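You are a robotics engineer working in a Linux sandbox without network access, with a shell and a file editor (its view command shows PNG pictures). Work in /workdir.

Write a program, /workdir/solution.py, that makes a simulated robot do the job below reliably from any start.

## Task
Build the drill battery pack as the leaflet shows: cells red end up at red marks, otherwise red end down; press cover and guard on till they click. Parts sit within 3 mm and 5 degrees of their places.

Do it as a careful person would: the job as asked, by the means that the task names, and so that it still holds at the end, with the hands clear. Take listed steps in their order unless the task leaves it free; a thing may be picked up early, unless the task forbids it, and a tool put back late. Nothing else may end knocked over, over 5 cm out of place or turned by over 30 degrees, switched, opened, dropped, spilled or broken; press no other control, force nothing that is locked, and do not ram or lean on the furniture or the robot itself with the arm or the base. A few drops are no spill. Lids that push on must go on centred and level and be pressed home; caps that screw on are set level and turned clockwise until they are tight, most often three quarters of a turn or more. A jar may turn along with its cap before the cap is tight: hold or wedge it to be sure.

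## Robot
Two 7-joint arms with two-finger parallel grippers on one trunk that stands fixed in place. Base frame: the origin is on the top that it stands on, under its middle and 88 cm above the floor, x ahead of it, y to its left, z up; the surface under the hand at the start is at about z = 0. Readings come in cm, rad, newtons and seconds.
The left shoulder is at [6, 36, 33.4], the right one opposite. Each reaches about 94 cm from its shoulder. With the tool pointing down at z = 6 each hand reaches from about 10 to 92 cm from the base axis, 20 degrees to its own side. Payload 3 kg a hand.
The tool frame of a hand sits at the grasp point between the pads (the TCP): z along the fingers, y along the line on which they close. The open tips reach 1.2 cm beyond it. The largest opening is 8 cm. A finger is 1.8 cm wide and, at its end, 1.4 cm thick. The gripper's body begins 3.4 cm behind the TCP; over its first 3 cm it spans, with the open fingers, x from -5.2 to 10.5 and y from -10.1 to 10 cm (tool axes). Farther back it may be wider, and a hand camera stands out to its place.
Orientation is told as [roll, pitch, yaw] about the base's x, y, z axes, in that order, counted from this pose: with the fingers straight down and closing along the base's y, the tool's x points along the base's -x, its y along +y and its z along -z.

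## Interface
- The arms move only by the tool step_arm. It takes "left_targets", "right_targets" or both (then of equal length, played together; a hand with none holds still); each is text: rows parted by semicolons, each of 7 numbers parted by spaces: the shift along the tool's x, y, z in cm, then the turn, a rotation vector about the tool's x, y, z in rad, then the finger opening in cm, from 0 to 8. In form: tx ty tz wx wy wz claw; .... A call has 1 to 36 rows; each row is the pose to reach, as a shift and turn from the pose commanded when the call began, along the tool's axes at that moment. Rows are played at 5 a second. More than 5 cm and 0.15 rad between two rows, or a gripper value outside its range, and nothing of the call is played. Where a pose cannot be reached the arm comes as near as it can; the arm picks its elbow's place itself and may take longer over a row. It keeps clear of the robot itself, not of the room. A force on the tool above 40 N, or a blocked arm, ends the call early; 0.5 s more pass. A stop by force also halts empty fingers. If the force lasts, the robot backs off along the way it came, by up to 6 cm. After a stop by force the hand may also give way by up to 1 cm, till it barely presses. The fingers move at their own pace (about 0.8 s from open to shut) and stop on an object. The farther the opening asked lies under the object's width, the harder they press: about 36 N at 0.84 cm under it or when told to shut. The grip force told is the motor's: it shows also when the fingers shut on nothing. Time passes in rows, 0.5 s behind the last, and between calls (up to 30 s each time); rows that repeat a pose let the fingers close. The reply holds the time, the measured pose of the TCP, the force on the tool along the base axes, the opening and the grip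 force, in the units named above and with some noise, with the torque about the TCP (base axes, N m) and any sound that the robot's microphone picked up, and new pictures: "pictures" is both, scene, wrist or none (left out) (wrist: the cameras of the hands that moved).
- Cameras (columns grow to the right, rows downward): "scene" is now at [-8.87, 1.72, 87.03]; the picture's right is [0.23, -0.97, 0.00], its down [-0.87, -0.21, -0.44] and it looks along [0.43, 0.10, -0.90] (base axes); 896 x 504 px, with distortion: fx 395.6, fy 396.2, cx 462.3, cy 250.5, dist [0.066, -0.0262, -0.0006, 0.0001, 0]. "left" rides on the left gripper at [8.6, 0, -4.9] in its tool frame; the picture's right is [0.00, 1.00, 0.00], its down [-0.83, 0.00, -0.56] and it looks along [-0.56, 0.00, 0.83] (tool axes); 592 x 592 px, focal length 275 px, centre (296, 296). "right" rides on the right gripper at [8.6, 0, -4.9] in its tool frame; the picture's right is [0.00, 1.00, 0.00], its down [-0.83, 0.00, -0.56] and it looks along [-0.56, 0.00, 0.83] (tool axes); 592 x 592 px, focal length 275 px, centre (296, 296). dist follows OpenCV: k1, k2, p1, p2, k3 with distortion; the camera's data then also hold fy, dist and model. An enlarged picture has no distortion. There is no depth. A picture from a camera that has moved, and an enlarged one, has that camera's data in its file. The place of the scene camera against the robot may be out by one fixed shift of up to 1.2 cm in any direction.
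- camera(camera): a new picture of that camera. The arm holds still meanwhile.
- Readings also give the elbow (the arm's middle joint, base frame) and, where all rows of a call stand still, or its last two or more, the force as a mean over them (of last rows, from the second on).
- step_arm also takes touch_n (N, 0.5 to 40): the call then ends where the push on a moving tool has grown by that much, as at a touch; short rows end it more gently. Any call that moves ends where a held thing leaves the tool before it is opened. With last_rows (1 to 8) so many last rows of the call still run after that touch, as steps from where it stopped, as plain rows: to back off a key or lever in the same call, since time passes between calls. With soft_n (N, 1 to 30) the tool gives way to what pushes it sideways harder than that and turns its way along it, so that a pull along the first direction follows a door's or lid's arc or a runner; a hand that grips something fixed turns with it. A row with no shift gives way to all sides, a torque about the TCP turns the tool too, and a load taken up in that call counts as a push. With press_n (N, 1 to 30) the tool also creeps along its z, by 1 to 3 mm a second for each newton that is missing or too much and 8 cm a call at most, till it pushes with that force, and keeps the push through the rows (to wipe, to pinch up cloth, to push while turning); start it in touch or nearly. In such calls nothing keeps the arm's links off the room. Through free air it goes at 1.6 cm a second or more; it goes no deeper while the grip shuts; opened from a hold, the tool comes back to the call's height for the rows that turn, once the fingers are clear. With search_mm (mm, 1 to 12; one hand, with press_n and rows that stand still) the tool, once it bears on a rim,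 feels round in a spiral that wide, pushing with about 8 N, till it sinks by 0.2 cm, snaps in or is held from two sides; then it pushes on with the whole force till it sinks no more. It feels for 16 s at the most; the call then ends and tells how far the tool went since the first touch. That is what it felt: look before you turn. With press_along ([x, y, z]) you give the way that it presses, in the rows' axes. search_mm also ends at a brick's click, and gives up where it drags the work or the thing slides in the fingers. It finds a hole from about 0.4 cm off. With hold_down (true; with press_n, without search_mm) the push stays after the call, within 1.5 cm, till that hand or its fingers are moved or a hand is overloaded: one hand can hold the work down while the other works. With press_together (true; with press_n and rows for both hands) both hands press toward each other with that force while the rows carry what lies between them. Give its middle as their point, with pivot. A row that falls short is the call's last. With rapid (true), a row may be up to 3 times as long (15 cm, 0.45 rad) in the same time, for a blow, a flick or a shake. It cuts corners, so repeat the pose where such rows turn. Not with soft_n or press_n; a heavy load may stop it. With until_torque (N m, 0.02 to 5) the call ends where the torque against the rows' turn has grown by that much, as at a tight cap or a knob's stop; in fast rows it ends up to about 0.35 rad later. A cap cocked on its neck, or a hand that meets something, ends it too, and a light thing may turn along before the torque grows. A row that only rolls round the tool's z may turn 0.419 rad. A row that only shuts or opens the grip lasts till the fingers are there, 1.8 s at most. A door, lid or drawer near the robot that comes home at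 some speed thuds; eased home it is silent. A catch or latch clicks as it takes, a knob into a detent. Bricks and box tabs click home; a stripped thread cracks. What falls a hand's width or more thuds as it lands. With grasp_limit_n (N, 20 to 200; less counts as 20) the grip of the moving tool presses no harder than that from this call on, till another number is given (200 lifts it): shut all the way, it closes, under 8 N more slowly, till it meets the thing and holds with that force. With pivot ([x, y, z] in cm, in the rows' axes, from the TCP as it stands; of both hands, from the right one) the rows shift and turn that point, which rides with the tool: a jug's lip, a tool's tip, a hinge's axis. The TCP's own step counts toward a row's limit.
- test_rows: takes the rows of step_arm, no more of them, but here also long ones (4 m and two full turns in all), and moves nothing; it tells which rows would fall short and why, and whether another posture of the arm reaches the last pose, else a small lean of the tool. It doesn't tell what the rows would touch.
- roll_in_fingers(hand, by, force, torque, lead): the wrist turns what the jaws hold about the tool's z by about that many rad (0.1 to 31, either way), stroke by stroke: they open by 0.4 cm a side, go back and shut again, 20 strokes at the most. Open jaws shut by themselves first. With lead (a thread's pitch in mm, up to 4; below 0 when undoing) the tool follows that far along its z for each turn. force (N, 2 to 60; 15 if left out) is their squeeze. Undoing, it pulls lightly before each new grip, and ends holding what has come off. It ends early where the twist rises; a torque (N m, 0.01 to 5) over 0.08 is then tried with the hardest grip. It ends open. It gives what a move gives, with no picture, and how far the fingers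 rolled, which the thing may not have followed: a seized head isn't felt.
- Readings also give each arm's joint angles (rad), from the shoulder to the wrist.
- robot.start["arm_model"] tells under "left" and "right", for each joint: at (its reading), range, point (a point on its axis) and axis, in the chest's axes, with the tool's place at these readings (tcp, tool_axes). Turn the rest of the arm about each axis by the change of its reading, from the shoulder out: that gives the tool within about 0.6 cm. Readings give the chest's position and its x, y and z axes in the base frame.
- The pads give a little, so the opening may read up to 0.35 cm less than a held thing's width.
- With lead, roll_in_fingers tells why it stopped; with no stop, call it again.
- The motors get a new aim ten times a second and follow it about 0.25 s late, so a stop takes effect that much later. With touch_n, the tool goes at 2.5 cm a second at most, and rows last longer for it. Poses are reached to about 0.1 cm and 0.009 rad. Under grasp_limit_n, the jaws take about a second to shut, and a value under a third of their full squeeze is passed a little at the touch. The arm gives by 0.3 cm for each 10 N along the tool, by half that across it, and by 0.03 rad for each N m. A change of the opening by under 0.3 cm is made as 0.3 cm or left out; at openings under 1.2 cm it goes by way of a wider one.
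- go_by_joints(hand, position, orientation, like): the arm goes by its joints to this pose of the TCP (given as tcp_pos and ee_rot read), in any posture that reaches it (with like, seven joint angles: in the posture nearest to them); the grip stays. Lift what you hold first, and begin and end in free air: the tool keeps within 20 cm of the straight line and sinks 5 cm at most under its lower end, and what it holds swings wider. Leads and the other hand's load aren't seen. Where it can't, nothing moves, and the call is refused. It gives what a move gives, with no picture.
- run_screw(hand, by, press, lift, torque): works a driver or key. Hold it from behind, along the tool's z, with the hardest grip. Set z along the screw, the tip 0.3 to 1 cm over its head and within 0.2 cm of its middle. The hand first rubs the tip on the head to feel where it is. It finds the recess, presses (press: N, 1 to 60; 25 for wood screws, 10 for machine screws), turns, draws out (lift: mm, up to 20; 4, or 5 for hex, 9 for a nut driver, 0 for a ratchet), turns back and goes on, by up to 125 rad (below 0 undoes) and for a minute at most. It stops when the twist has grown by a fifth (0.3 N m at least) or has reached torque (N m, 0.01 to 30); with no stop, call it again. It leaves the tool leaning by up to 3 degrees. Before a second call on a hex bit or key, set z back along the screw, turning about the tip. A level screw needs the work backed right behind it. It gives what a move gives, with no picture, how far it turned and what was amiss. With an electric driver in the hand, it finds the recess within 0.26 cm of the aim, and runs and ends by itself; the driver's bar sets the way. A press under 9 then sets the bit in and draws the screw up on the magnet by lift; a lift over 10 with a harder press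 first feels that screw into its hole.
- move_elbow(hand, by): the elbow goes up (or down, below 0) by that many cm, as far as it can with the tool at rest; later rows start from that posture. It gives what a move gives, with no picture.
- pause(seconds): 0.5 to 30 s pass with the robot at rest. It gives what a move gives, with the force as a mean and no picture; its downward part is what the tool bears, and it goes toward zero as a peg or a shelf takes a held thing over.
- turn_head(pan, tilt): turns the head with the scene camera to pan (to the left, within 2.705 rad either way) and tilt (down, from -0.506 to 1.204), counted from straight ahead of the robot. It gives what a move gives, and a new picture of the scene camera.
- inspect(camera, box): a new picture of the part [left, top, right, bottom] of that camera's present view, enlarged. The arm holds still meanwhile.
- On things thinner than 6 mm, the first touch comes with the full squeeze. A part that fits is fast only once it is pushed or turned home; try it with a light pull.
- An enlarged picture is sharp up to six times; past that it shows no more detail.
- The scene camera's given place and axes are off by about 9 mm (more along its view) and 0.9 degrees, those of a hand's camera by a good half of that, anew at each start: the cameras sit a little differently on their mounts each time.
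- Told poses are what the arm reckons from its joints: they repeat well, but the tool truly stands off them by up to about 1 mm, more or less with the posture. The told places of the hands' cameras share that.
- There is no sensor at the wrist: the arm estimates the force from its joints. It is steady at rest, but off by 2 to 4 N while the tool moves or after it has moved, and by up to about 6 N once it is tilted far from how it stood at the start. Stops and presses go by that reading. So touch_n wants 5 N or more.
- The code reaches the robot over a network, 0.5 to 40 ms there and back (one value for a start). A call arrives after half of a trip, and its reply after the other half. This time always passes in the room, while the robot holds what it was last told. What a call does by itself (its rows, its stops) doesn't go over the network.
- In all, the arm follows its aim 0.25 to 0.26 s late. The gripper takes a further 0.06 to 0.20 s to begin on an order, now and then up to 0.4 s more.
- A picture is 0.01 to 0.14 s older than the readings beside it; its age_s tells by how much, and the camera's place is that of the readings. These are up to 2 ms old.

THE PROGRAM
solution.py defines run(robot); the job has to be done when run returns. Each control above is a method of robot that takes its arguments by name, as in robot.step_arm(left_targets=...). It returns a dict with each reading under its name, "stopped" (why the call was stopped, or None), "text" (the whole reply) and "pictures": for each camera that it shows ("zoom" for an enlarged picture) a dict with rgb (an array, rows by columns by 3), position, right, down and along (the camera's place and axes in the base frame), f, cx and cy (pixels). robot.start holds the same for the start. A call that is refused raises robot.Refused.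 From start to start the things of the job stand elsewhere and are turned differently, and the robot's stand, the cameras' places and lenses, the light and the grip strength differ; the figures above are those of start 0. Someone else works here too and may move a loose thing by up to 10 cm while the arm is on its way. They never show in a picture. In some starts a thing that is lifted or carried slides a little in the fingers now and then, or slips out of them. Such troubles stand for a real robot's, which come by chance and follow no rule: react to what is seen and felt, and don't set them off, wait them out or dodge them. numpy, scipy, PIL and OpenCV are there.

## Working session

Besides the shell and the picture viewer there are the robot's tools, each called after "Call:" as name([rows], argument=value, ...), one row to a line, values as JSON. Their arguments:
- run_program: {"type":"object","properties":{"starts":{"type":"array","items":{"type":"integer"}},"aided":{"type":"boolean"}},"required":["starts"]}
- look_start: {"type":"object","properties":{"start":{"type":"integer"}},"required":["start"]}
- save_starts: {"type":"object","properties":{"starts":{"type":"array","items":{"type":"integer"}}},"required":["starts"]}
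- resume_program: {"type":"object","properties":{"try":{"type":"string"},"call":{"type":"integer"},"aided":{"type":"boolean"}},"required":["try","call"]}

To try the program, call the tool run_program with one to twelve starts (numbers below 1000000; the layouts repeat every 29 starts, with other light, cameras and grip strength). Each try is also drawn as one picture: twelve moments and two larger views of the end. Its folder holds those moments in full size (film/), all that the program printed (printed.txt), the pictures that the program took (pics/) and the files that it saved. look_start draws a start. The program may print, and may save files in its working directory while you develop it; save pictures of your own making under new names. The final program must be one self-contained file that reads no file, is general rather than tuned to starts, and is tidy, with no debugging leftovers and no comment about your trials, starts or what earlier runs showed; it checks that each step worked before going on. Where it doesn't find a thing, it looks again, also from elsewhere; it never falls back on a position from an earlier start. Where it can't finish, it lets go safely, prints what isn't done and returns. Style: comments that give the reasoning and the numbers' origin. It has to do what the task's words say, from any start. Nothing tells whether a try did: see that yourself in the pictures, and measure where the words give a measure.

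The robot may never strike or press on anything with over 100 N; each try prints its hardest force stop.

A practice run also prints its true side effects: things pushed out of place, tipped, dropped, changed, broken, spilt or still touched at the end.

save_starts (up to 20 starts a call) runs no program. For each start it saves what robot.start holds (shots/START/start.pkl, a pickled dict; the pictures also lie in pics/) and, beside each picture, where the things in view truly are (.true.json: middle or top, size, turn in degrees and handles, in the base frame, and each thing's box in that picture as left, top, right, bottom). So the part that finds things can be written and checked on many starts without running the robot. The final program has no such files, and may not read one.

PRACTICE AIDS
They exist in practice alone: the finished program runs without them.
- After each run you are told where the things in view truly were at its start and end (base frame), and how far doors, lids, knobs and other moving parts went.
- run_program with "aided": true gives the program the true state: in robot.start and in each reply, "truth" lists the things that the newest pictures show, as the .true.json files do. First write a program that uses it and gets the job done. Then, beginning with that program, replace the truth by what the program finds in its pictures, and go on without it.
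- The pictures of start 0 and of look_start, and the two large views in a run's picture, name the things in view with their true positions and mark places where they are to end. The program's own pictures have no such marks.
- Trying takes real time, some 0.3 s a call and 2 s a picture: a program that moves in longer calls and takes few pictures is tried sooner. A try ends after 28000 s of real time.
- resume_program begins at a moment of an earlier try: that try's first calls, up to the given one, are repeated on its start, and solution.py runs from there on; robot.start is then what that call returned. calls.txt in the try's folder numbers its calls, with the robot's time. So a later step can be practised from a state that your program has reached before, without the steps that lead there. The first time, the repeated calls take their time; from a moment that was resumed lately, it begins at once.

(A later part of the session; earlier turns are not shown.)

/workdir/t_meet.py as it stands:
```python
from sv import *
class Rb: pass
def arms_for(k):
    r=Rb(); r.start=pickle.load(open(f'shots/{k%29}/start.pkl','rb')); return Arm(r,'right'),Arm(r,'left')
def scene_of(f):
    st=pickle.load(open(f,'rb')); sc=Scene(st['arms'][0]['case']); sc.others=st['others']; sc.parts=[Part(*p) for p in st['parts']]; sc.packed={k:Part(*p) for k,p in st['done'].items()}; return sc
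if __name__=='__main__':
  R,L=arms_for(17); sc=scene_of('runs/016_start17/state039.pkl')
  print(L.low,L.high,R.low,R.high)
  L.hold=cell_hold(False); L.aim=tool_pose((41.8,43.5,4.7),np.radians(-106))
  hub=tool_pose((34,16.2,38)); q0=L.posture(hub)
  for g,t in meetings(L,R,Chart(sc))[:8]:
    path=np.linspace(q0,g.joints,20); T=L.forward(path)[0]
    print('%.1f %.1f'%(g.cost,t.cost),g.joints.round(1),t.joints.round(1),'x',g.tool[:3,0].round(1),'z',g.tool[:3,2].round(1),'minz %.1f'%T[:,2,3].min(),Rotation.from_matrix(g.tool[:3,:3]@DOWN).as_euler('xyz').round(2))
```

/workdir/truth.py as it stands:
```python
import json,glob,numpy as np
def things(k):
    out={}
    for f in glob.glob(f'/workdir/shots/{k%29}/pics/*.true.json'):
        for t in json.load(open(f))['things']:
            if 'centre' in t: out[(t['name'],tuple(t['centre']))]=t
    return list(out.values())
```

```bash
cd /workdir && cat src/dev_hooks.py; ls runs | tail -12; ls runs/029_start148; cat tmp/l.py; python tmp/l.py | head -40
```

```text
# ======== dev hooks
import pickle, time, traceback
np.set_printoptions(precision=3, suppress=True, linewidth=200)
LOG = open('log.txt', 'w')
def log(*a): print(*a, file=LOG, flush=True)
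def pk(v): return (dict(rgb=v.raw, f=v.focal, cx=v.centre[0]+.5, cy=v.centre[1]+.5), v.tool, v.opening, v.camera.mount, v.camera.balance)
class Spy:
    def __init__(s, r): s.r, s.n, s.t, s.pics = r, 0, 0, 0
    def __getattr__(s, name):
        a = getattr(s.r, name)
        if name in ('start', 'Refused'): return a
        def f(**k):
            s.n += 1
            try: r = a(**k)
            except s.r.Refused as e:
                s.n -= 1; log('  %s REFUSED %s' % (name, str(e)[:100]), k.get('hand'), np.round(k.get('position', 0), 1), np.round(k.get('orientation', 0), 2), np.round(k.get('like', 0), 1)); raise
            s.t = r.get('time', s.t)
            odd = [l for l in r['text'].split('\n') if not l.startswith(('left_', 'right_', 'time', 'chest', 'head', 'truth', 'left joints allow', 'right joints allow', 'hardest', 'stops so far', 'every row'))]
            if name in ('step_arm', 'go_by_joints'):
                h = k.get('hand') or ('left' if 'left_targets' in k else 'right')
                log('  #%d %.1f %s %s' % (s.n, s.t, name[:4], h[0]), np.round(r[h+'_tcp_pos'], 2), 'o%.2f' % r[h+'_opening'], 'F', r[h+'_contact_force'], 'q', np.round(r[h+'_joint angles'], 1), {x: y for x, y in k.items() if x.endswith(('_n', '_mm'))} or '', ' | '.join(odd)[:700 if 'press_n' in k else 200])
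            elif name == 'test_rows' and odd: log('  #%d' % s.n, name, ' | '.join(odd)[:200])
            elif name != 'test_rows': log('  #%d %s' % (s.n, name))
            return r
        return f
def wrap(cls, name, before=None, after=None):
    old = getattr(cls, name)
    def f(s, *a, **k):
        if before: before(s, *a)
        r = old(s, *a, **k)
        if after: after(s, r, *a)
        return r
    setattr(cls, name, f)
def d_stand(s): return '%s c%.1f tilt%.2f yaw%.0f' % (s.arm.side[0], s.cost, np.arccos(np.clip(-s.tool[2, 2], -1, 1)), np.degrees(np.arctan2(-s.tool[1, 0], -s.tool[0, 0])))
def dump(job):
    st = dict(arms=[dict(mount=a.camera.mount, balance=a.camera.balance, case=a.case, parked=a.parked) for a in job.arms], red_up=job.red_up, hues=job.scene.hues, others=job.scene.others,
              parts=[(p.kind, p.frame) for p in job.scene.parts], done={k: (p.kind, p.frame) for k, p in job.scene.packed.items()}, free=np.packbits(job.scene.free))
    pickle.dump(st, open('state%03d.pkl' % job.robot.n, 'wb'))
wrap(Job, 'do', lambda s, step: (log('STEP', step, 'after call', s.robot.n, 'cpu %.0f' % time.process_time()), dump(s) if step in ((-2, 1), 'plate', 'cover', 'guard') else 0))
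wrap(Job, 'fetch', lambda s, r: log(' route %.1f' % r.cost, r.part.kind, r.part.frame[:3, 3].round(1), r.part.frame[:3, 2].round(2), d_stand(r.pick), 'gap', r.pick.hold.gap, '->', d_stand(r.place)))
wrap(Job, 'shove', lambda s, part, stand, move: log(' SHOVE', part.kind, part.frame[:3, 3], d_stand(stand), stand.tool[:3, 3], stand.tool[:3, 1], move))
wrap(Job, 'set_aside', lambda s, *a: log(' ASIDE'))
wrap(Job, 'confirm', lambda s, *a: LAST.update(share=0, n=0), lambda s, r, arm, part: log('  confirm %.2f (%d)' % (LAST['share'], LAST['n']), LAST['frame'][:3, 3]-s.seats(part.kind)[0][:3, 3]))
wrap(Job, 'press_home', None, lambda s, r, *a: log('  press_home', r))
wrap(Job, 'find_parts', lambda s, views, known: pickle.dump([pk(v) for v in views], open('views%03d.pkl' % s.robot.n, 'wb')), lambda s, r, views, known: log(' found', r, [(p.kind[:2], *p.frame[:2, 3].round(1).tolist(), round(float(p.frame[2, 2]), 2)) for p in s.scene.parts]))
wrap(Job, 'calibrate', None, lambda s, r, arm, lift: log(' cal', arm.side, arm.case[:3, 3], heading(arm.case), between(pose(CAMERA_PLACE, CAMERA_AXES), arm.camera.mount)))
wrap(Scene, 'refit', None, lambda s, r, view, part: log('  refit %.2f' % r[1], r[0][:3, 3]-part.frame[:3, 3], between(part.frame, r[0])[3:]))
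_fit = fit_part
LAST = {}
def fit_part(views, kind, *a, **k):
    r = _fit(views, kind, *a, **k); LAST['share'] = max(LAST.get('share', 0), r[1]); LAST['n'] = LAST.get('n', 0)+1; LAST['view'] = views[-1] if views else None; LAST['frame'] = r[0]; return r
def _held_before(s, viewer, holder): LAST.update(hold=holder.hold.frame, share=0, n=0)
def _held(s, r, viewer, holder):
    log('  held %.2f (%d)' % (LAST['share'], LAST['n']), holder.hold.frame[:3, 3]-LAST['hold'][:3, 3], Rotation.from_matrix(holder.hold.frame[:3, :3]@LAST['hold'][:3, :3].T).as_rotvec())
    if holder.load.kind != 'cell' or LAST['share'] < .75: pickle.dump((pk(LAST['view']), holder.load.kind, holder.tool@holder.hold.frame), open('held%03d.pkl' % s.robot.n, 'wb'))
wrap(Job, 'find_held', _held_before, _held)
wrap(Job, 'lower', None, lambda s, r, arm, tool: log('  lowered %.2f' % r, between(tool, arm.tool)))
wrap(Arm, 'push', None, lambda s, r, *a: log('  pushed', r, 'part z %.2f' % ((s.tool@s.hold.frame)[2, 3]-s.case[2, 3]), s.reply[s.side+'_torque']))
_shown = shown
def _cc(s):
    def shown2(*a):
        r = _shown(*a); LAST['cc'].append(round(float(r), 2)); return r
    LAST['cc'] = []; globals()['shown'] = shown2
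def _cc2(s, r): globals()['shown'] = _shown; log('  cells', LAST['cc'], len(r))
wrap(Job, 'check_cells', _cc, _cc2)
_init = Trouble.__init__
def _tr(s, *a): log(' TROUBLE', *a); Exception.__init__(s, *a)
Trouble.__init__ = _tr
STATE = None
def restore(job, st):
    for a, e in zip(job.arms, st['arms']): a.camera.mount, a.camera.balance, a.case, a.parked = e['mount'], e['balance'], e['case'], e['parked']
    sc = job.scene = Scene(job.right.case); job.red_up = st['red_up']; sc.hues, sc.others = st['hues'], st['others']
    sc.free = np.unpackbits(st['free'])[:sc.free.size].reshape(sc.free.shape).astype(bool)
    sc.parts = [Part(*p) for p in st['parts']]; sc.packed = {k: Part(*p) for k, p in st['done'].items()}
_run = run
def run(robot):
    try: _run(Spy(robot))
    except Exception: log(traceback.format_exc()); raise
    log('END cpu %.0f' % time.process_time())

def resumed(robot, start, state):
    full = pickle.load(open('/workdir/shots/%d/start.pkl' % (start % 29), 'rb'))
    log('start keys', [k for k in full if k not in robot.start], list(robot.start['pictures']))
    for k in full: robot.start.setdefault(k, full[k])
    robot.start['pictures'] = full['pictures']
    job = Job(Spy(robot)); restore(job, pickle.load(open('/workdir/runs/' + state, 'rb')))
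    return job
028_start16
028_start21
028_start3
028_start4
029_start148
029_start158
029_start159
029_start165
029_start167
029_start171
029_start172
029_start173
calls.txt
film
film.png
held239.pkl
held269.pkl
log.txt
pics
printed.txt
solution.py
state040.pkl
state226.pkl
state243.pkl
state259.pkl
state275.pkl
state292.pkl
views040.pkl
views144.pkl
views259.pkl
views292.pkl
from truth import *
for k in range(29):
    T=things(k)
    cells=[t for t in T if t['name']=='pack cell']
    o={t['name']:t for t in T}
    f=lambda t:'(%.0f,%.0f,%.1f y%d t%d)'%(*t['centre'],t['yaw'],t['tilt'])
    loose=[t for t in cells if not (abs(t['centre'][0]-32.3)<.15 or abs(t['centre'][0]-38.5)<.15) or t['tilt'] not in (0,180)]
    print(k,len(cells),'P',f(o['link plate']) if 'link plate' in o else '','C',f(o['pack cover']) if 'pack cover' in o else '','G',f(o['contact guard']) if 'contact guard' in o else '','I%.0f'%o['tire inflator']['centre'][1] if 'tire inflator' in o else '',' '.join(f(t) for t in loose))
0 10 P (18,-5,3.0 y-19 t5) C (40,-9,4.5 y-94 t0) G (42,5,1.7 y141 t0) I10 (32,51,1.1 y177 t90) (47,39,1.1 y91 t90) (43,17,3.1 y23 t0)
1 10 P (21,-15,3.2 y59 t0) C (39,-18,4.5 y-95 t0) G (21,29,1.7 y-88 t0) I5 (44,44,2.2 y-126 t0) (43,37,3.1 y66 t0) (41,16,3.1 y-123 t0)
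2 10 P (22,-9,3.2 y-164 t0) C (37,-9,4.5 y-90 t0) G (24,41,1.7 y108 t0)  (29,45,3.1 y-98 t0) (47,46,1.1 y90 t90) (43,38,3.1 y-40 t0) (46,15,1.1 y89 t90)
3 10 P (23,-16,3.2 y88 t0) C (38,-6,4.5 y83 t0) G (44,14,1.3 y-65 t15)  (36,20,3.1 y-80 t0)
4 10 P (22,-11,3.2 y17 t0) C (37,-9,4.5 y-90 t0) G (35,18,1.7 y53 t0)  (29,35,3.1 y-135 t0) (29,28,3.1 y154 t0) (44,37,2.2 y171 t0) (37,13,3.1 y-93 t0)
5 10 P (23,-11,3.2 y-169 t0) C (37,-9,4.5 y-90 t0) G (45,45,1.2 y-77 t21) I10 (28,44,3.1 y72 t0) (43,40,3.1 y-98 t0) (41,17,3.1 y-155 t0)
6 10 P (20,-7,3.1 y87 t13) C (40,-11,4.5 y88 t0) G (43,21,1.7 y87 t0)  (29,46,3.1 y121 t0) (42,46,3.1 y-89 t0) (38,17,3.1 y5 t0)
7 10 P (20,-15,3.1 y158 t6) C (39,-18,4.5 y92 t0) G (24,17,1.7 y2 t0)  (46,20,1.1 y93 t90)
8 10 P (22,-16,3.2 y140 t0) C (37,-14,4.5 y-90 t0) G (28,-4,1.7 y-178 t0)  (29,46,1.1 y1 t90) (28,26,3.1 y23 t0) (39,44,2.2 y-10 t0) (47,37,1.1 y-90 t90) (37,13,3.1 y35 t0)
9 10 P (20,-11,3.2 y-122 t8) C (37,-9,4.5 y-90 t0) G (44,39,1.3 y-91 t27) I10 (38,52,1.1 y176 t90) (35,19,3.1 y-26 t0)
10 10 P (24,-12,3.2 y10 t0) C (40,-22,4.5 y96 t0) G (42,-8,1.7 y-86 t0)  (31,42,1.1 y-1 t90) (29,23,3.1 y93 t0) (29,18,3.1 y67 t0) (42,36,3.1 y53 t0) (42,31,3.1 y-115 t0) (46,14,1.1 y90 t90)
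11 10 P (24,-12,3.2 y-107 t0) C (37,-13,4.5 y98 t0) G (36,1,1.7 y-9 t0)  (34,47,1.1 y-3 t90) (29,30,3.1 y-122 t0) (36,12,3.1 y-56 t0)
12 10 P (20,-7,3.2 y-25 t0) C (37,-9,4.5 y-90 t0) G (36,19,1.7 y-110 t0) I10 (29,34,3.1 y-150 t0) (46,41,1.1 y-90 t90) (42,16,3.1 y-66 t0)
13 10 P (24,-12,3.2 y136 t0) C (37,-9,4.5 y-90 t0) G (43,17,1.7 y-65 t0) I10 (30,51,1.1 y0 t90) (37,52,1.1 y-1 t90) (44,41,2.2 y-47 t0)
14 10 P (19,-11,3.0 y-26 t5) C (37,-9,4.5 y-90 t0) G (20,30,1.6 y32 t24) I10 (29,49,2.2 y60 t0) (29,34,3.1 y131 t0) (36,49,2.2 y-100 t0) (46,42,1.1 y88 t90) (40,18,3.1 y-55 t0)
15 10 P (22,-8,3.2 y114 t0) C (36,-11,4.5 y-87 t0) G (23,28,1.7 y-75 t0)  (29,44,3.1 y1 t0) (46,42,1.1 y-91 t90) (36,14,3.1 y178 t0)
16 10 P (22,-16,3.2 y126 t0) C (37,-9,4.5 y-90 t0) G (23,0,1.7 y170 t0)  (30,49,2.2 y-75 t0) (40,16,3.1 y126 t0)
17 10 P (23,-8,3.2 y167 t0) C (37,-9,4.5 y-90 t0) G (37,6,1.7 y156 t0) I10 (28,46,3.1 y10 t0) (28,34,3.1 y33 t0) (29,30,3.1 y169 t0) (42,44,3.1 y-122 t0) (44,39,2.2 y143 t0) (36,16,3.1 y-68 t0)
18 10 P (24,-13,3.2 y54 t0) C (37,-14,4.5 y-90 t0) G (22,32,1.7 y-159 t0) I5 (29,40,3.1 y-148 t0) (29,28,3.1 y-17 t0) (42,40,3.1 y170 t0) (46,33,1.1 y90 t90) (41,11,3.1 y42 t0)
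19 10 P (22,-12,3.2 y119 t0) C (38,-5,4.5 y93 t0) G (22,37,1.7 y123 t0) I10 (37,52,1.1 y-178 t90) (44,39,2.2 y74 t0) (35,17,3.1 y-108 t0)
20 10 P (22,-10,3.2 y-34 t0) C (37,-9,4.5 y-90 t0) G (44,15,1.3 y-33 t15) I10 (29,36,3.1 y129 t0) (37,49,2.2 y109 t0) (46,41,1.1 y91 t90) (46,24,1.1 y-90 t90)
21 10 P (26,-9,3.2 y-90 t0) C (37,-9,4.5 y-90 t0) G (36,13,1.7 y-75 t0) I10 (29,46,3.1 y-27 t0) (28,26,3.1 y-114 t0) (37,49,2.2 y-168 t0)
22 10 P (24,-4,3.2 y33 t0) C (37,-9,4.5 y-90 t0) G (43,9,1.7 y60 t0)  (36,49,2.2 y142 t0) (35,17,3.1 y157 t0)
23 10 P (20,-11,3.1 y-140 t6) C (39,-6,4.5 y-78 t0) G (41,14,1.7 y110 t0)  (30,49,2.2 y-66 t0) (28,31,3.1 y84 t0) (36,49,2.2 y-134 t0) (44,21,2.2 y-39 t0)
24 10 P (22,-16,3.2 y-167 t0) C (39,-19,4.5 y103 t0) G (36,2,1.7 y140 t0)  (38,39,2.2 y-8 t0) (44,29,2.2 y-170 t0) (43,14,3.1 y-155 t0)
25 10 P (21,-11,3.2 y-132 t7) C (37,-9,4.5 y-90 t0) G (36,9,1.7 y-61 t0) I10 (37,49,2.2 y-85 t0)
26 10 P (22,-7,3.2 y-153 t0) C (37,-17,4.5 y101 t0) G (24,26,1.7 y68 t0) I10 (43,45,3.1 y-131 t0) (44,36,2.2 y-136 t0) (45,15,1.1 y-86 t90)
27 10 P (19,-8,3.0 y-43 t6) C (37,-9,4.5 y-90 t0) G (19,28,1.2 y86 t21) I10 (42,40,3.1 y-135 t0) (40,17,3.1 y3 t0)
28 10 P (19,-11,3.0 y33 t5) C (37,-9,4.5 y-90 t0) G (20,31,1.5 y29 t23) I10 (40,21,3.1 y-53 t0)
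```

```bash
cd /workdir && for s in 148 165; do echo ==== $s; grep -v '^  #' runs/029_start$s/log.txt | tail -45 | cut -c1-220; done
```

```text
==== 148
STEP (2, -1) after call 208 cpu 27
 route 3.7 cell [25.7 39.5  3.1] [ 0. -0.  1.] r c0.9 tilt0.45 yaw-33 gap 1.4 -> r c2.0 tilt0.45 yaw90
  go_by_joints REFUSED it found no way there; nothing moved right [25.7 39.5 16. ] [ 0.    0.45 -0.57] [1.2 0.9 0.1 1.2 0.5 1.  1.6]
  refit 0.75 [-0.088 -0.013  0.004] [-0.     0.    -0.003]
  held 0.84 (2) [ 0.101 -0.015 -0.066] [ 0.009 -0.004  0.004]
  lowered 2.17 [ 0.931  0.078 -1.961  0.003 -0.006 -0.003]
  pushed None part z 0.33 [0.08, -0.18, -0.01]
  cells [0.0, 0.94, 0.69, 0.0, 0.74, 0.0, 0.0, 0.94, 0.0, 0.94, 0.7, 0.0, 0.76, 0.0, 0.0, 0.94, 0.0, 0.94, 0.68, 0.0] 0
STEP plate after call 226 cpu 33
 route 3.1 plate [ 22.8 -16.4   0.8] [-0.  0.  1.] l c1.1 tilt0.00 yaw178 gap 1.4 -> l c2.0 tilt0.00 yaw0
  refit 0.89 [-0.006 -0.022  0.021] [ 0.003 -0.     0.001]
  held 0.91 (2) [0.028 0.04  0.02 ] [-0.003 -0.004 -0.   ]
  lowered -0.04 [-0.    -0.043  0.044 -0.003 -0.006 -0.004]
  confirm 0.89 (1) [ 0.064 -0.023  0.021]
STEP cover after call 243 cpu 35
 route 1.4 cover [37.9 -6.2  0.8] [ 0. -0.  1.] r c0.8 tilt0.00 yaw173 gap 1.4 -> r c0.6 tilt0.00 yaw0
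  refit 0.18 [ 0.49  -0.233 -0.006] [ 0.   -0.   -0.01]
 TROUBLE the cover is not where it was
 found True [('co', 29.8, -8.5, 1.0), ('gu', 44.4, 13.7, 0.97)]
STEP cover after call 259 cpu 38
 route 1.6 cover [29.8 -8.5  0.8] [ 0. -0.  1.] r c0.7 tilt0.00 yaw79 gap 1.4 -> r c0.9 tilt0.00 yaw-90
  refit 0.97 [-0.034 -0.061 -0.027] [-0.001 -0.    -0.   ]
  held 0.92 (2) [ 0.006  0.005 -0.018] [-0.001  0.004  0.001]
  lowered 0.89 [-0.035  0.041 -0.888  0.001 -0.001  0.004]
  pushed None part z -1.08 [-0.04, 0.08, 0.13]
  pushed None part z -1.17 [0.0, 0.12, 0.12]
  pushed None part z -1.16 [0.09, -0.05, 0.13]
  press_home True
STEP guard after call 275 cpu 39
 route 13.8 guard [44.4 13.7  0.6] [0.25 0.   0.97] r c5.0 tilt0.45 yaw13 gap 2.6 -> r c0.6 tilt0.45 yaw-90
  refit 0.92 [-0.051 -0.076 -0.04 ] [ 0.004 -0.008  0.007]
 TROUBLE the right hand touched something on its way to the guard
 found True [('gu', 44.4, 13.7, 0.97)]
STEP guard after call 292 cpu 45
 route 13.8 guard [44.4 13.7  0.5] [0.23 0.02 0.97] l c4.9 tilt0.45 yaw13 gap 2.6 -> l c0.7 tilt0.45 yaw0
  refit 0.97 [-0.121  0.038 -0.017] [ 0.01  -0.022  0.002]
 TROUBLE the left hand touched something on its way to the guard
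 TROUBLE the left hand has no clear way
 TROUBLE the left hand has no clear way
 TROUBLE the left hand has no clear way
 TROUBLE the left hand has no clear way
 TROUBLE the left hand has no clear way
 TROUBLE the left hand has no clear way
 TROUBLE the left hand has no clear way
END cpu 54
==== 165
  refit 0.90 [ 0.17   0.051 -0.046] [0.002 0.003 0.004]
  held 0.92 (2) [-0.121  0.005  0.057] [0.007 0.009 0.002]
  lowered 0.82 [-0.063  0.014 -0.816  0.002  0.004  0.002]
  pushed None part z 2.19 [-0.1, -0.04, 0.02]
  confirm 0.91 (1) [-0.056 -0.057 -0.105]
STEP cover after call 307 cpu 51
 route 0.9 cover [37.4 -9.2  0.8] [ 0. -0.  1.] r c0.2 tilt0.00 yaw90 gap 1.4 -> r c0.7 tilt0.00 yaw90
  refit 0.99 [-0.013 -0.02   0.025] [ 0.002 -0.001  0.   ]
  held 0.98 (2) [ 0.011  0.029 -0.038] [ 0.     0.004 -0.004]
  lowered 0.90 [ 0.007  0.    -0.901  0.     0.     0.   ]
  pushed None part z -1.01 [0.27, 0.26, -0.21]
  pushed None part z -1.20 [-0.11, 0.32, -0.06]
  pushed None part z -1.17 [0.09, 0.11, -0.12]
  press_home True
STEP guard after call 324 cpu 52
 route 13.8 guard [44.3 15.   0.6] [0.29 0.   0.96] r c5.0 tilt0.45 yaw-21 gap 2.6 -> r c0.7 tilt0.45 yaw90
  refit 0.97 [-0.046 -0.081  0.007] [-0.02   0.03   0.016]
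 ASIDE
  held 1.00 (21) [-0.39   0.009 -0.414] [ 0.062 -0.002 -0.046]
  held 1.00 (2) [ 0.179 -0.018  0.097] [ 0.003  0.109 -0.003]
  held 1.00 (9) [-0.19   0.033 -0.087] [-0.012 -0.109 -0.012]
 TROUBLE the guard does not stay put in the right hand
 ASIDE
  go_by_joints REFUSED it found no way there; nothing moved right [36.4 -3.7 16. ] [ 0.08 -0.44 -1.64] [ 0.6  0.2  0.4  2.3 -0.4  1.  -3.4]
  held 1.00 (2) [-0.023  0.01   0.014] [ 0.002 -0.001  0.   ]
  lowered 1.13 [-0.496  0.099 -1.01   0.001 -0.001 -0.001]
 TROUBLE the guard met something before it was down
 ASIDE
  held 1.00 (2) [ 0.155 -0.028 -0.08 ] [-0.003  0.011 -0.   ]
  lowered 1.07 [-0.446  0.104 -0.97  -0.003 -0.002 -0.   ]
 TROUBLE the guard met something before it was down
 ASIDE
  held 1.00 (2) [0.459 0.013 0.265] [-0.021  0.189  0.015]
 TROUBLE the right hand has no room to set the guard down
 ASIDE
  held 0.78 (78) [ 1.228 -0.037 -2.098] [0.035 0.604 0.038]
 TROUBLE the right hand has no room to set the guard down
 ASIDE
 TROUBLE the right hand has no room to set the guard down
 ASIDE
 TROUBLE the right hand has no room to set the guard down
 ASIDE
 TROUBLE the right hand has no room to set the guard down
  lowered 1.99 [-1.183  0.085 -1.598 -0.002 -0.002 -0.002]
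END cpu 59
```

```bash
cd /workdir && grep -A22 'STEP guard after call 275' runs/029_start148/log.txt | cut -c1-330; echo; tail -22 runs/029_start148/log.txt | cut -c1-330
```

```text
STEP guard after call 275 cpu 39
 route 13.8 guard [44.4 13.7  0.6] [0.25 0.   0.97] r c5.0 tilt0.45 yaw13 gap 2.6 -> r c0.6 tilt0.45 yaw-90
  #276 514.8 step r [27.84 10.59 39.96] o3.59 F [0.4, 0.7, -0.3] q [ 0.6 -0.2  0.5  2.1  0.1  1.2 -3.6]  
  #277 521.6 go_b r [44.59 13.76 40.  ] o3.59 F [-0.4, 1.9, 0.6] q [ 1.2  0.  -0.2  2.  -0.4  0.8  1. ]  
  #278 524.6 step r [44.57 13.76  8.61] o5.99 F [0.9, 0.2, 0.2] q [ 1.2  0.6 -0.3  2.1 -0.6  0.2  1.3]  
  #279 camera
  refit 0.92 [-0.051 -0.076 -0.04 ] [ 0.004 -0.008  0.007]
  #281 527.0 step r [44.61 13.67  5.49] o5.99 F [2.9, 1.4, 0.3] q [ 1.2  0.7 -0.4  2.1 -0.6  0.1  1.4] {'touch_n': 8} stopped in row 6 (right hand): the force on the tool changed by as much as was asked; the commanded pose now lies on the row's line, as far along as the tool got
 TROUBLE the right hand touched something on its way to the guard
  #282 529.5 step r [44.4  13.78 39.96] o5.99 F [0.8, -0.2, 0.5] q [ 1.1  0.  -0.2  2.  -0.4  0.8  0.9]  
  #283 534.2 go_b r [40.79 26.02 40.03] o5.99 F [0.5, -1.1, 1.2] q [ 1.1  0.5 -0.   1.2 -0.1  1.4 -2. ]  
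  #284 camera
  #285 536.5 go_b r [39.35  8.02 30.02] o5.99 F [0.1, 1.1, 0.5] q [ 0.7  0.   0.2  2.1 -0.   1.  -2.2]  
  #286 camera
  #287 538.1 go_b r [ 37.75 -12.92  30.01] o5.99 F [0.3, 0.2, 0.1] q [ 0.6 -0.4 -0.   2.6  0.   1.  -1.9]  
  #288 camera
  #289 542.3 go_b r [27.8  -8.89 37.97] o5.99 F [1.6, 1.0, 0.4] q [ 0.7 -0.4  0.   2.4  0.3  1.6  0.7]  
  #290 camera
  #291 544.4 go_b r [25.78 21.08 38.02] o5.99 F [-0.4, 0.4, 0.0] q [1.1 0.3 0.  1.6 0.4 1.5 1. ]  
  #292 camera
 found True [('gu', 44.4, 13.7, 0.97)]
STEP guard after call 292 cpu 45
 route 13.8 guard [44.4 13.7  0.5] [0.23 0.02 0.97] l c4.9 tilt0.45 yaw13 gap 2.6 -> l c0.7 tilt0.45 yaw0

  #295 557.4 go_b l [44.64 13.69 39.96] o3.15 F [-1.1, 1.5, 0.2] q [ 0.5 -0.5  0.1  2.5 -0.4  0.9  1. ]  
  #296 561.2 step l [44.57 13.73  8.62] o5.96 F [-0.4, -0.8, -0.2] q [-1.5 -0.5  2.1  2.7 -0.3 -0.1  1.3]  
  #297 camera
  refit 0.97 [-0.121  0.038 -0.017] [ 0.01  -0.022  0.002]
  #299 563.5 step l [44.56 13.74  5.48] o5.96 F [-1.6, 0.1, -0.3] q [-1.6 -0.5  2.2  2.7 -0.3 -0.2  1.3] {'touch_n': 8} stopped in row 5 (left hand): the force on the tool changed by as much as was asked; the commanded pose now lies on the row's line, as far along as the tool got
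 TROUBLE the left hand touched something on its way to the guard
  #300 565.8 step l [44.44 13.73 29.91] o5.96 F [-1.3, -0.2, -0.7] q [-0.1 -0.5  0.7  2.7  0.   0.6  0.8]  
  #301 569.9 go_b l [34.   16.28 37.99] o5.96 F [-1.9, 0.9, 0.2] q [-1.7  1.   2.6  2.7 -0.9  1.4  1.6]  
 TROUBLE the left hand has no clear way
  #302 571.4 go_b l [34.02 16.26 37.99] o5.96 F [-1.1, 0.8, 0.1] q [-1.6  1.   2.6  2.7 -0.9  1.4  1.6]  
 TROUBLE the left hand has no clear way
  #303 573.3 go_b l [34.03 16.27 37.99] o5.96 F [-1.3, 1.1, -0.4] q [-1.5  1.1  2.5  2.7 -1.   1.5  1.6]  
 TROUBLE the left hand has no clear way
  #304 574.8 go_b l [34.01 16.26 37.99] o5.96 F [-1.3, 1.2, -0.3] q [-1.5  1.1  2.5  2.7 -1.   1.5  1.6]  
 TROUBLE the left hand has no clear way
  #305 576.5 go_b l [34.01 16.26 37.99] o5.96 F [-1.4, 1.0, -0.3] q [-1.5  1.1  2.5  2.7 -1.   1.5  1.6]  
 TROUBLE the left hand has no clear way
  #306 577.9 go_b l [34.01 16.26 37.99] o5.96 F [-1.3, 0.9, -0.4] q [-1.5  1.1  2.5  2.7 -1.   1.5  1.6]  
 TROUBLE the left hand has no clear way
  #307 579.4 go_b l [34.01 16.26 37.99] o5.96 F [-1.5, 1.1, -0.3] q [-1.5  1.1  2.5  2.7 -1.   1.5  1.6]  
 TROUBLE the left hand has no clear way
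END cpu 54
```

```bash
cd /workdir && grep -A52 'STEP guard after call 324' runs/029_start165/log.txt | cut -c1-260; grep -n 'route' runs/029_start165/log.txt | cut -c1-150
```

```text
STEP guard after call 324 cpu 52
 route 13.8 guard [44.3 15.   0.6] [0.29 0.   0.96] r c5.0 tilt0.45 yaw-21 gap 2.6 -> r c0.7 tilt0.45 yaw90
  #325 614.1 step r [27.63 10.05 30.08] o3.58 F [0.1, 0.7, 1.1] q [ 1.  -0.1  0.1  2.3  0.   0.9 -0.4]  
  #326 617.6 go_b r [44.47 14.98 29.95] o3.58 F [0.7, 0.9, 1.8] q [ 1.4  0.3 -0.4  1.9 -0.4  1.   1.6]  
  #327 619.9 step r [44.46 14.96  8.65] o5.58 F [0.8, 0.4, 1.4] q [ 1.3  0.6 -0.4  1.9 -0.4  0.6  1.8]  
  #328 camera
  refit 0.97 [-0.046 -0.081  0.007] [-0.02   0.03   0.016]
  #330 623.2 step r [44.37 14.89  2.65] o5.58 F [1.1, 1.0, 1.7] q [ 1.3  0.8 -0.4  1.9 -0.5  0.5  1.8] {'touch_n': 8} 
  #331 624.6 step r [44.38 14.91  2.68] o2.96 F [2.5, 1.6, 3.0] q [ 1.3  0.8 -0.4  1.9 -0.5  0.5  1.8]  
 ASIDE
  #332 627.2 step r [44.35 14.86 40.05] o2.96 F [1.0, 1.1, 2.2] q [ 1.4  0.2 -0.4  1.7 -0.4  1.2  1.5]  
  #333 629.2 go_b r [39.47 -8.44 40.01] o2.94 F [0.5, 0.2, 0.7] q [ 0.8 -0.6  0.   2.6 -0.4  0.9  1. ]  
  #334 633.0 step r [39.51 -8.46  7.99] o2.96 F [1.2, 1.6, 2.1] q [-1.3 -0.5  2.1  2.8 -0.4 -0.2  1.3]  
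  #335 inspect
  held 1.00 (21) [-0.39   0.009 -0.414] [ 0.062 -0.002 -0.046]
  #336 634.1 step r [39.33 -8.58  7.44] o2.96 F [1.9, 1.8, 1.8] q [-1.4 -0.5  2.1  2.8 -0.4 -0.3  1.3]  
  #337 inspect
  held 1.00 (2) [ 0.179 -0.018  0.097] [ 0.003  0.109 -0.003]
  #338 635.1 step r [39.27 -8.55  7.6 ] o2.96 F [1.2, 0.6, 1.2] q [-1.2 -0.6  2.1  2.8 -0.3 -0.4  1.4]  
  #339 inspect
  held 1.00 (9) [-0.19   0.033 -0.087] [-0.012 -0.109 -0.012]
 TROUBLE the guard does not stay put in the right hand
 ASIDE
  #340 636.7 step r [39.28 -8.54 15.95] o2.96 F [0.6, 0.5, 0.8] q [-0.7 -0.4  1.5  2.9 -0.3 -0.1  1.2]  
  go_by_joints REFUSED it found no way there; nothing moved right [36.4 -3.7 16. ] [ 0.08 -0.44 -1.64] [ 0.6  0.2  0.4  2.3 -0.4  1.  -3.4]
  #341 637.6 step r [39.28 -8.51 21.99] o2.96 F [1.0, 0.5, 1.2] q [-0.1 -0.4  0.9  2.9 -0.3  0.1  1.1]  
  #342 646.1 go_b r [36.42 -3.71 21.97] o2.96 F [0.2, 0.1, 1.0] q [ 0.3  0.   0.6  2.3 -0.4  1.2 -3.5]  
  #343 647.8 step r [36.37 -3.72  7.33] o2.96 F [0.3, 0.9, -0.4] q [ 0.4  0.4  0.5  2.3 -0.7  0.9 -3.3]  
  #344 inspect
  held 1.00 (2) [-0.023  0.01   0.014] [ 0.002 -0.001  0.   ]
  #345 650.7 step r [36.43 -3.73  3.56] o2.96 F [0.6, 1.1, 2.5] q [ 0.4  0.5  0.5  2.3 -0.7  0.9 -3.2] {'touch_n': 8} stopped in row 12 (right hand): the force on the tool changed by as much as was asked; the commanded pose now lies on the row's line, as far a
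  lowered 1.13 [-0.496  0.099 -1.01   0.001 -0.001 -0.001]
 TROUBLE the guard met something before it was down
 ASIDE
  #346 652.2 step r [36.35 -3.75 16.01] o2.96 F [-0.3, -0.5, 0.8] q [ 0.3  0.2  0.6  2.3 -0.5  1.1 -3.4]  
  #347 653.3 go_b r [36.4  -3.7  15.99] o2.96 F [0.7, 0.3, 0.8] q [ 0.5  0.2  0.4  2.3 -0.4  1.  -3.4]  
  #348 654.6 step r [36.36 -3.71  7.39] o2.96 F [-0.2, 0.9, 1.6] q [ 0.6  0.4  0.3  2.3 -0.6  0.9 -3.3]  
  #349 inspect
  held 1.00 (2) [ 0.155 -0.028 -0.08 ] [-0.003  0.011 -0.   ]
  #350 657.6 step r [36.47 -3.85  3.5 ] o2.94 F [-0.2, -0.5, 0.9] q [ 0.6  0.5  0.3  2.3 -0.7  0.8 -3.2] {'touch_n': 8} stopped in row 12 (right hand): the force on the tool changed by as much as was asked; the commanded pose now lies on the row's line, as far
  lowered 1.07 [-0.446  0.104 -0.97  -0.003 -0.002 -0.   ]
 TROUBLE the guard met something before it was down
 ASIDE
  #351 659.2 step r [36.44 -3.94 16.04] o2.92 F [-0.6, -0.6, 0.2] q [ 0.5  0.2  0.4  2.3 -0.4  1.1 -3.4]  
  #352 660.0 go_b r [36.42 -3.9  16.05] o2.92 F [0.2, -0.5, 0.8] q [ 0.5  0.2  0.4  2.3 -0.4  1.1 -3.4]  
  #353 661.3 step r [36.4  -3.86  7.42] o2.92 F [0.7, 0.3, 1.8] q [ 0.6  0.4  0.3  2.3 -0.6  0.9 -3.3]  
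  #354 inspect
  held 1.00 (2) [0.459 0.013 0.265] [-0.021  0.189  0.015]
 TROUBLE the right hand has no room to set the guard down
 ASIDE
  #355 662.8 step r [36.38 -3.9  16.06] o2.92 F [-0.2, 0.8, 1.5] q [ 0.5  0.2  0.4  2.3 -0.4  1.  -3.4]  
  #356 664.6 go_b r [33.75 -8.34 16.02] o2.92 F [-2.1, -1.5, 1.0] q [ 0.5  0.1  0.2  2.4  0.4  1.2 -2.7]  
  #357 666.0 step r [33.8  -8.31  7.89] o2.92 F [-0.3, -1.2, 0.7] q [ 0.5  0.3  0.1  2.4  0.4  1.  -2.7]  
44: route 0.5 cell [32.3 24.   3. ] [ 0.  0. -1.] r c0.1 tilt0.00 yaw44 gap 1.4 -> r c0.4 tilt0.00 yaw0
63: route 0.3 cell [32.3 29.3  3.1] [-0.  0.  1.] r c0.1 tilt0.00 yaw30 gap 1.4 -> r c0.2 tilt0.00 yaw90
82: route 0.2 cell [38.5 29.3  3.1] [ 0. -0. -1.] r c0.1 tilt0.00 yaw92 gap 1.4 -> r c0.1 tilt0.00 yaw90
108: route 0.6 cell [38.5 34.4  3. ] [-0. -0. -1.] r c0.3 tilt0.00 yaw1 gap 1.4 -> r c0.3 tilt0.00 yaw-90
127: route 1.1 cell [29.3 35.7  3.1] [0. 0. 1.] r c0.8 tilt0.25 yaw-30 gap 1.4 -> r c0.1 tilt0.25 yaw90
146: route 1.9 cell [32.3 39.6  3. ] [-0. -0. -1.] r c1.0 tilt0.25 yaw-91 gap 1.4 -> r c0.6 tilt0.25 yaw90
171: route 3.9 cell [32.3 44.8  3.1] [0. 0. 1.] l c0.6 tilt0.65 yaw-45 gap 1.4 -> l c1.7 tilt0.65 yaw0
190: route 3.9 cell [40.9 28.9  2.5] [-0.97 -0.01  0.22] l c0.6 tilt0.23 yaw0 gap 1.4 -> r c0.8 tilt0.00 yaw-90
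197: route 4.3 cell [37.3 49.1  2.2] [-0.  0.  1.] l c1.0 tilt0.00 yaw90 gap 1.4 -> r c0.8 tilt0.00 yaw-90
230: route 4.1 cell [46.3 41.   1.1] [ 1.    0.01 -0.  ] l c0.9 tilt0.00 yaw1 gap 1.4 -> r c0.7 tilt0.00 yaw-90
265: route 6.1 cell [40.9 29.   2.4] [-0.98 -0.01  0.22] r c0.7 tilt0.07 yaw1 gap 1.4 -> l c2.8 tilt0.00 yaw90
296: route 6.9 cell [46.2 23.9  1.1] [ 1. -0. -0.] r c1.7 tilt0.32 yaw-0 gap 1.4 -> l c2.5 tilt0.00 yaw90
333: route 2.1 plate [21.7 -9.7  0.9] [ 0. -0.  1.] l c1.6 tilt0.25 yaw-34 gap 1.4 -> l c0.3 tilt0.25 yaw-90
367: route 3.8 plate [ 23.1 -10.3   0.8] [ 0. -0.  1.] l c1.6 tilt0.00 yaw-33 gap 1.4 -> l c2.2 tilt0.00 yaw-90
390: route 0.9 cover [37.4 -9.2  0.8] [ 0. -0.  1.] r c0.2 tilt0.00 yaw90 gap 1.4 -> r c0.7 tilt0.00 yaw90
415: route 13.8 guard [44.3 15.   0.6] [0.29 0.   0.96] r c5.0 tilt0.45 yaw-21 gap 2.6 -> r c0.7 tilt0.45 yaw90
```

```bash
cd /workdir && ls runs/029_start148/pics | tail -22; ls runs/029_start148/film; cat mont.py; cat t_why.py | head -60; cat t_held.py
```

```text
299_right.json
299_right.png
301_right.json
301_right.png
304_right.json
304_right.png
312_zoom.json
312_zoom.png
323_right.json
323_right.png
328_right.json
328_right.png
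330_right.json
330_right.png
332_right.json
332_right.png
335_right.json
335_right.png
337_right.json
337_right.png
342_left.json
342_left.png
00_0s.png
01_26s.png
02_52s.png
03_86s.png
04_116s.png
05_147s.png
06_198s.png
07_247s.png
08_314s.png
09_394s.png
10_487s.png
11_579s.png
import sys
from PIL import Image
def mont(files,out,cols=3,size=None):
    ims=[Image.open(f).convert('RGB') if isinstance(f,str) else Image.fromarray(f) for f in files]
    if size: ims=[i.resize((size,int(size*i.size[1]/i.size[0])),Image.LANCZOS) for i in ims]
    w=max(i.size[0] for i in ims);h=max(i.size[1] for i in ims)
    W=Image.new('RGB',(w*min(cols,len(ims)),h*((len(ims)+cols-1)//cols)))
    for i,m in enumerate(ims): W.paste(m,((i%cols)*w,(i//cols)*h))
    W.save(out)
if __name__=='__main__': mont(sys.argv[3:],'/workdir/tmp/a.png',int(sys.argv[1]),int(sys.argv[2]) or None)
# t_why.py state.pkl x y [views.pkl...] : why no hand can take the part near x,y ; draws height map
from t_meet import *
from t_held import unpk
def load_scene(f, vs=()):
    st=pickle.load(open(f,'rb')); sc=scene_of(f); sc.hues=st['hues']
    sc.free=np.unpackbits(st['free'])[:sc.free.size].reshape(sc.free.shape).astype(bool)
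    return sc
def hmap(sc,x,y,half=14,k=4,extra=None):
    i,j=((np.array([x,y])-CORNER)/sc.GRAIN).astype(int); n=int(half/sc.GRAIN)
    H=np.pad(sc.others,n)[i:i+2*n,j:j+2*n]
    im=cv2.applyColorMap(np.uint8(np.clip(H/20,0,1)*255),cv2.COLORMAP_JET)[:,:,::-1].copy(); im[H==0]=255
    im=cv2.resize(im,None,fx=k,fy=k,interpolation=cv2.INTER_NEAREST)
    def put(P,col):
        for p in P:
            u=((p[:2]-CORNER)/sc.GRAIN-(i-n,j-n)+.5)*k; cv2.circle(im,(int(u[1]),int(u[0])),1,col,-1)
    for p in sc.parts: put(apply(p.frame,skin(p.kind,.3)),(0,0,0))
    if extra is not None: put(extra,(255,0,255))
    return im[::-1,::-1].copy()
def why(sc,part,arms):
    ch=Chart(sc)
    for hold in holds(part):
        for arm in arms:
            tools=np.reshape(alike(part,hold.gap),(-1,4,4))@inverse(hold.frame)
            f=ch.room(apply_all(tools,finger_points(hold.width+hold.gap)),0); h=ch.room(apply_all(tools,HAND_POINTS))
            k=np.argmax(np.minimum(f,h)); j=arm.posture(tools[k])
            s=best_stand(arm,hold,alike(part,hold.gap),hold.width+hold.gap,ch)
            if hold.gap==WIDE or s.arm: print(arm.side[0],'z',tools[k][:3,2].round(2),'gap',hold.gap,'fing',f[k],'hand',h[k],'strain',None if j is None else round(float(arm.strain(j[None])[0]),1),'link',None if j is None else ch.room(arm.link_points(j[None]))[0],'cost %.1f'%s.cost)
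if __name__=='__main__':
    f=sys.argv[1]; x,y=map(float,sys.argv[2:4]); sc=load_scene(f); arms=arms_for(int(f.split('start')[1].split('/')[0]))
    part=min(sc.parts,key=lambda p:length(p.frame[:2,3]-(x,y)))
    if 'only' in sys.argv: sc.parts=[p for p in sc.parts if p.kind!='cell' or p is part]
    for v in sys.argv[4:]:
        if v.endswith('pkl'): sc.carve([unpk(e) for e in pickle.load(open(v,'rb'))])
    why(sc,part,arms)
    cv2.imwrite('tmp/a.png',hmap(sc,x,y)[:,:,::-1])
from sv import *
def unpk(t):
    cam=Camera(); cam.mount,cam.balance=t[3],t[4]; return View(t[0],t[1],t[2],cam)
def held(f):
    v,kind,frame=pickle.load(open(f,'rb')); return unpk(v),kind,frame
if __name__=='__main__':
    v,kind,frame=held(sys.argv[1])
    im=draw(v,kind,frame,k=1.5)
    cv2.imwrite('tmp/a.png',im[...,::-1])
```

```bash
cd /workdir && for s in 173 172 167 158; do echo ==== $s; grep -v '^  #' runs/029_start$s/log.txt | grep -n -A60 -m1 -E 'route .* guard' | cut -c1-200; done
```

```text
==== 173
91: route 17.7 guard [17.  25.   0.9] [-0.37 -0.    0.93] r c7.5 tilt0.45 yaw105 gap 8 -> r c0.1 tilt0.45 yaw-180
92- TROUBLE the right hand was stopped on its way up
93-STEP guard after call 258 cpu 70
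94- route 22.0 guard [17.  25.   0.9] [-0.37 -0.    0.93] r c13.9 tilt0.45 yaw111 gap 8 -> r c0.3 tilt0.45 yaw-180
95- TROUBLE the right hand was stopped on its way up
96-STEP guard after call 259 cpu 93
97- route 26.7 guard [17.  25.   0.9] [-0.37 -0.    0.93] r c16.5 tilt0.45 yaw105 gap 8 -> r c0.1 tilt0.45 yaw-180
98- TROUBLE the right hand was stopped on its way up
99-STEP guard after call 260 cpu 114
100- SHOVE guard [16.952 24.998  0.886] r c5.5 tilt0.45 yaw-30 [12.487 18.323  2.904] [0.5   0.866 0.   ] [3.499 6.062 0.   ]
101- TROUBLE the right hand was stopped on its way up
102-STEP guard after call 261 cpu 136
103- TROUBLE no hand can take the guard
104- found True [('gu', 17.7, 27.8, 1.0)]
105- found True [('gu', 17.7, 27.8, 1.0)]
106-STEP guard after call 281 cpu 162
107- TROUBLE no hand can take the guard
108- found True [('gu', 17.7, 27.8, 1.0)]
109- found True [('gu', 17.7, 27.8, 1.0)]
110-STEP guard after call 303 cpu 181
111- TROUBLE no hand can take the guard
112- found True [('gu', 17.7, 27.8, 1.0)]
113- found True [('gu', 17.7, 27.8, 1.0)]
114-STEP guard after call 325 cpu 198
115- TROUBLE no hand can take the guard
116-END cpu 210
==== 172
75: route 16.8 guard [19.7 28.2  0.6] [-0.36  0.04  0.93] r c8.4 tilt0.45 yaw176 gap 8 -> r c0.7 tilt0.45 yaw-90
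76-  go_by_joints REFUSED it found no way there; nothing moved right [19.3 27.1 16. ] [-0.   -0.45  3.07] [ 1.2  0.6  0.1  1.7  0.5  1.  -2.1]
77-  refit 1.00 [-0.08  -0.048 -0.108] [ 0.011 -0.012  0.002]
78- ASIDE
79- TROUBLE the right hand was stopped on its way up
80- ASIDE
81- TROUBLE the right hand was stopped on its way up
82- ASIDE
83- TROUBLE the right hand was stopped on its way up
84- ASIDE
85- TROUBLE the right hand was stopped on its way up
86- ASIDE
87- TROUBLE the right hand was stopped on its way up
88- ASIDE
89- TROUBLE the right hand was stopped on its way up
90- ASIDE
91- TROUBLE the right hand was stopped on its way up
92- ASIDE
93- TROUBLE the right hand was stopped on its way up
94-  lowered 1.04 [-0.547 -0.102 -0.889 -0.001 -0.    -0.002]
95-END cpu 37
==== 167
64: route 9.7 guard [42.7  8.7  1. ] [-0. -0.  1.] l c5.3 tilt0.25 yaw-13 gap 8 -> l c0.1 tilt0.25 yaw-90
65-  refit 0.81 [-0.015 -0.081  0.004] [-0.001 -0.    -0.001]
66- ASIDE
67-  held 1.00 (21) [-0.886  0.17   0.169] [0.029 0.193 0.039]
68- TROUBLE the left hand has no room to set the guard down
69- ASIDE
70-  held 1.00 (2) [ 0.261  0.021 -0.169] [ 0.001  0.025 -0.001]
71- TROUBLE the left hand has no room to set the guard down
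72- ASIDE
73- TROUBLE the left hand has no room to set the guard down
74- ASIDE
75- TROUBLE the left hand has no room to set the guard down
76- ASIDE
77- TROUBLE the left hand has no room to set the guard down
78- ASIDE
79- TROUBLE the left hand has no room to set the guard down
80- ASIDE
81- TROUBLE the left hand has no room to set the guard down
82- ASIDE
83- TROUBLE the left hand has no room to set the guard down
84-  lowered 0.70 [-0.333 -0.033 -0.617 -0.001 -0.001 -0.001]
85-END cpu 32
==== 158
76: route 7.1 guard [42.9 17.2  0.9] [-0.  0.  1.] l c3.5 tilt0.25 yaw19 gap 2.6 -> l c0.3 tilt0.25 yaw-0
77-  refit 0.94 [-0.094  0.077 -0.002] [0.    0.    0.006]
78- ASIDE
79-  held 1.00 (2) [-0.088  0.015  0.125] [ 0.005 -0.02  -0.005]
80-  lowered -0.06 [-0.023  0.018  0.067 -0.001 -0.006  0.004]
81-STEP plate after call 256 cpu 45
82- route 1.8 plate [ 23.5 -12.    0.9] [0. 0. 1.] l c1.3 tilt0.25 yaw-134 gap 1.4 -> l c0.2 tilt0.25 yaw-0
83-  refit 0.77 [0.066 0.12  0.001] [0.001 0.001 0.001]
84-  held 0.84 (2) [-0.032 -0.006  0.041] [-0.003  0.005 -0.002]
85-  lowered -0.03 [ 0.036  0.028  0.037 -0.003  0.003 -0.001]
86-  confirm 0.94 (1) [ 0.086  0.117 -0.118]
87-STEP cover after call 272 cpu 47
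88- route 1.2 cover [37.4 -9.3  0.9] [-0.  0.  1.] r c0.6 tilt0.00 yaw-0 gap 1.4 -> r c0.6 tilt0.00 yaw-0
89-  refit 0.95 [-0.035  0.057  0.019] [-0.002  0.001  0.001]
90-  held 0.96 (2) [ 0.062  0.    -0.001] [-0.001  0.005 -0.002]
91-  lowered 0.08 [-0.013 -0.005 -0.082  0.001 -0.    -0.   ]
92-  pushed None part z -1.06 [-0.19, 0.23, 0.26]
93-  pushed None part z -1.15 [-0.4, 0.31, 0.24]
94-  pushed None part z -1.14 [-0.18, 0.19, 0.19]
95-  press_home True
96-STEP guard after call 289 cpu 47
97- route 2.3 guard [46.9 39.5 -0.1] [-0.01 -0.    1.  ] l c1.0 tilt0.26 yaw-0 gap 1.4 -> l c1.1 tilt0.25 yaw180
98-  refit 0.92 [-0.101 -0.005  0.016] [-0.     0.    -0.007]
99-  held 0.83 (6) [0.178 0.203 0.378] [-0.112  0.309 -0.127]
100-  held 0.47 (83) [0. 0. 0.] [0. 0. 0.]
101- TROUBLE the guard cannot be made out in the left hand
102- ASIDE
103-  held 0.63 (83) [-1.215  0.282 -0.217] [ 0.054 -0.078 -0.021]
104- TROUBLE the left hand has no room to set the guard down
105- ASIDE
106- TROUBLE the left hand has no room to set the guard down
107- ASIDE
108- TROUBLE the left hand has no room to set the guard down
109- ASIDE
110- TROUBLE the left hand has no room to set the guard down
111- ASIDE
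112- TROUBLE the left hand has no room to set the guard down
113- ASIDE
114- TROUBLE the left hand has no room to set the guard down
115- ASIDE
116- TROUBLE the left hand has no room to set the guard down
117-  lowered 1.70 [-0.882 -0.049 -1.453 -0.003  0.001  0.001]
118-END cpu 51
```

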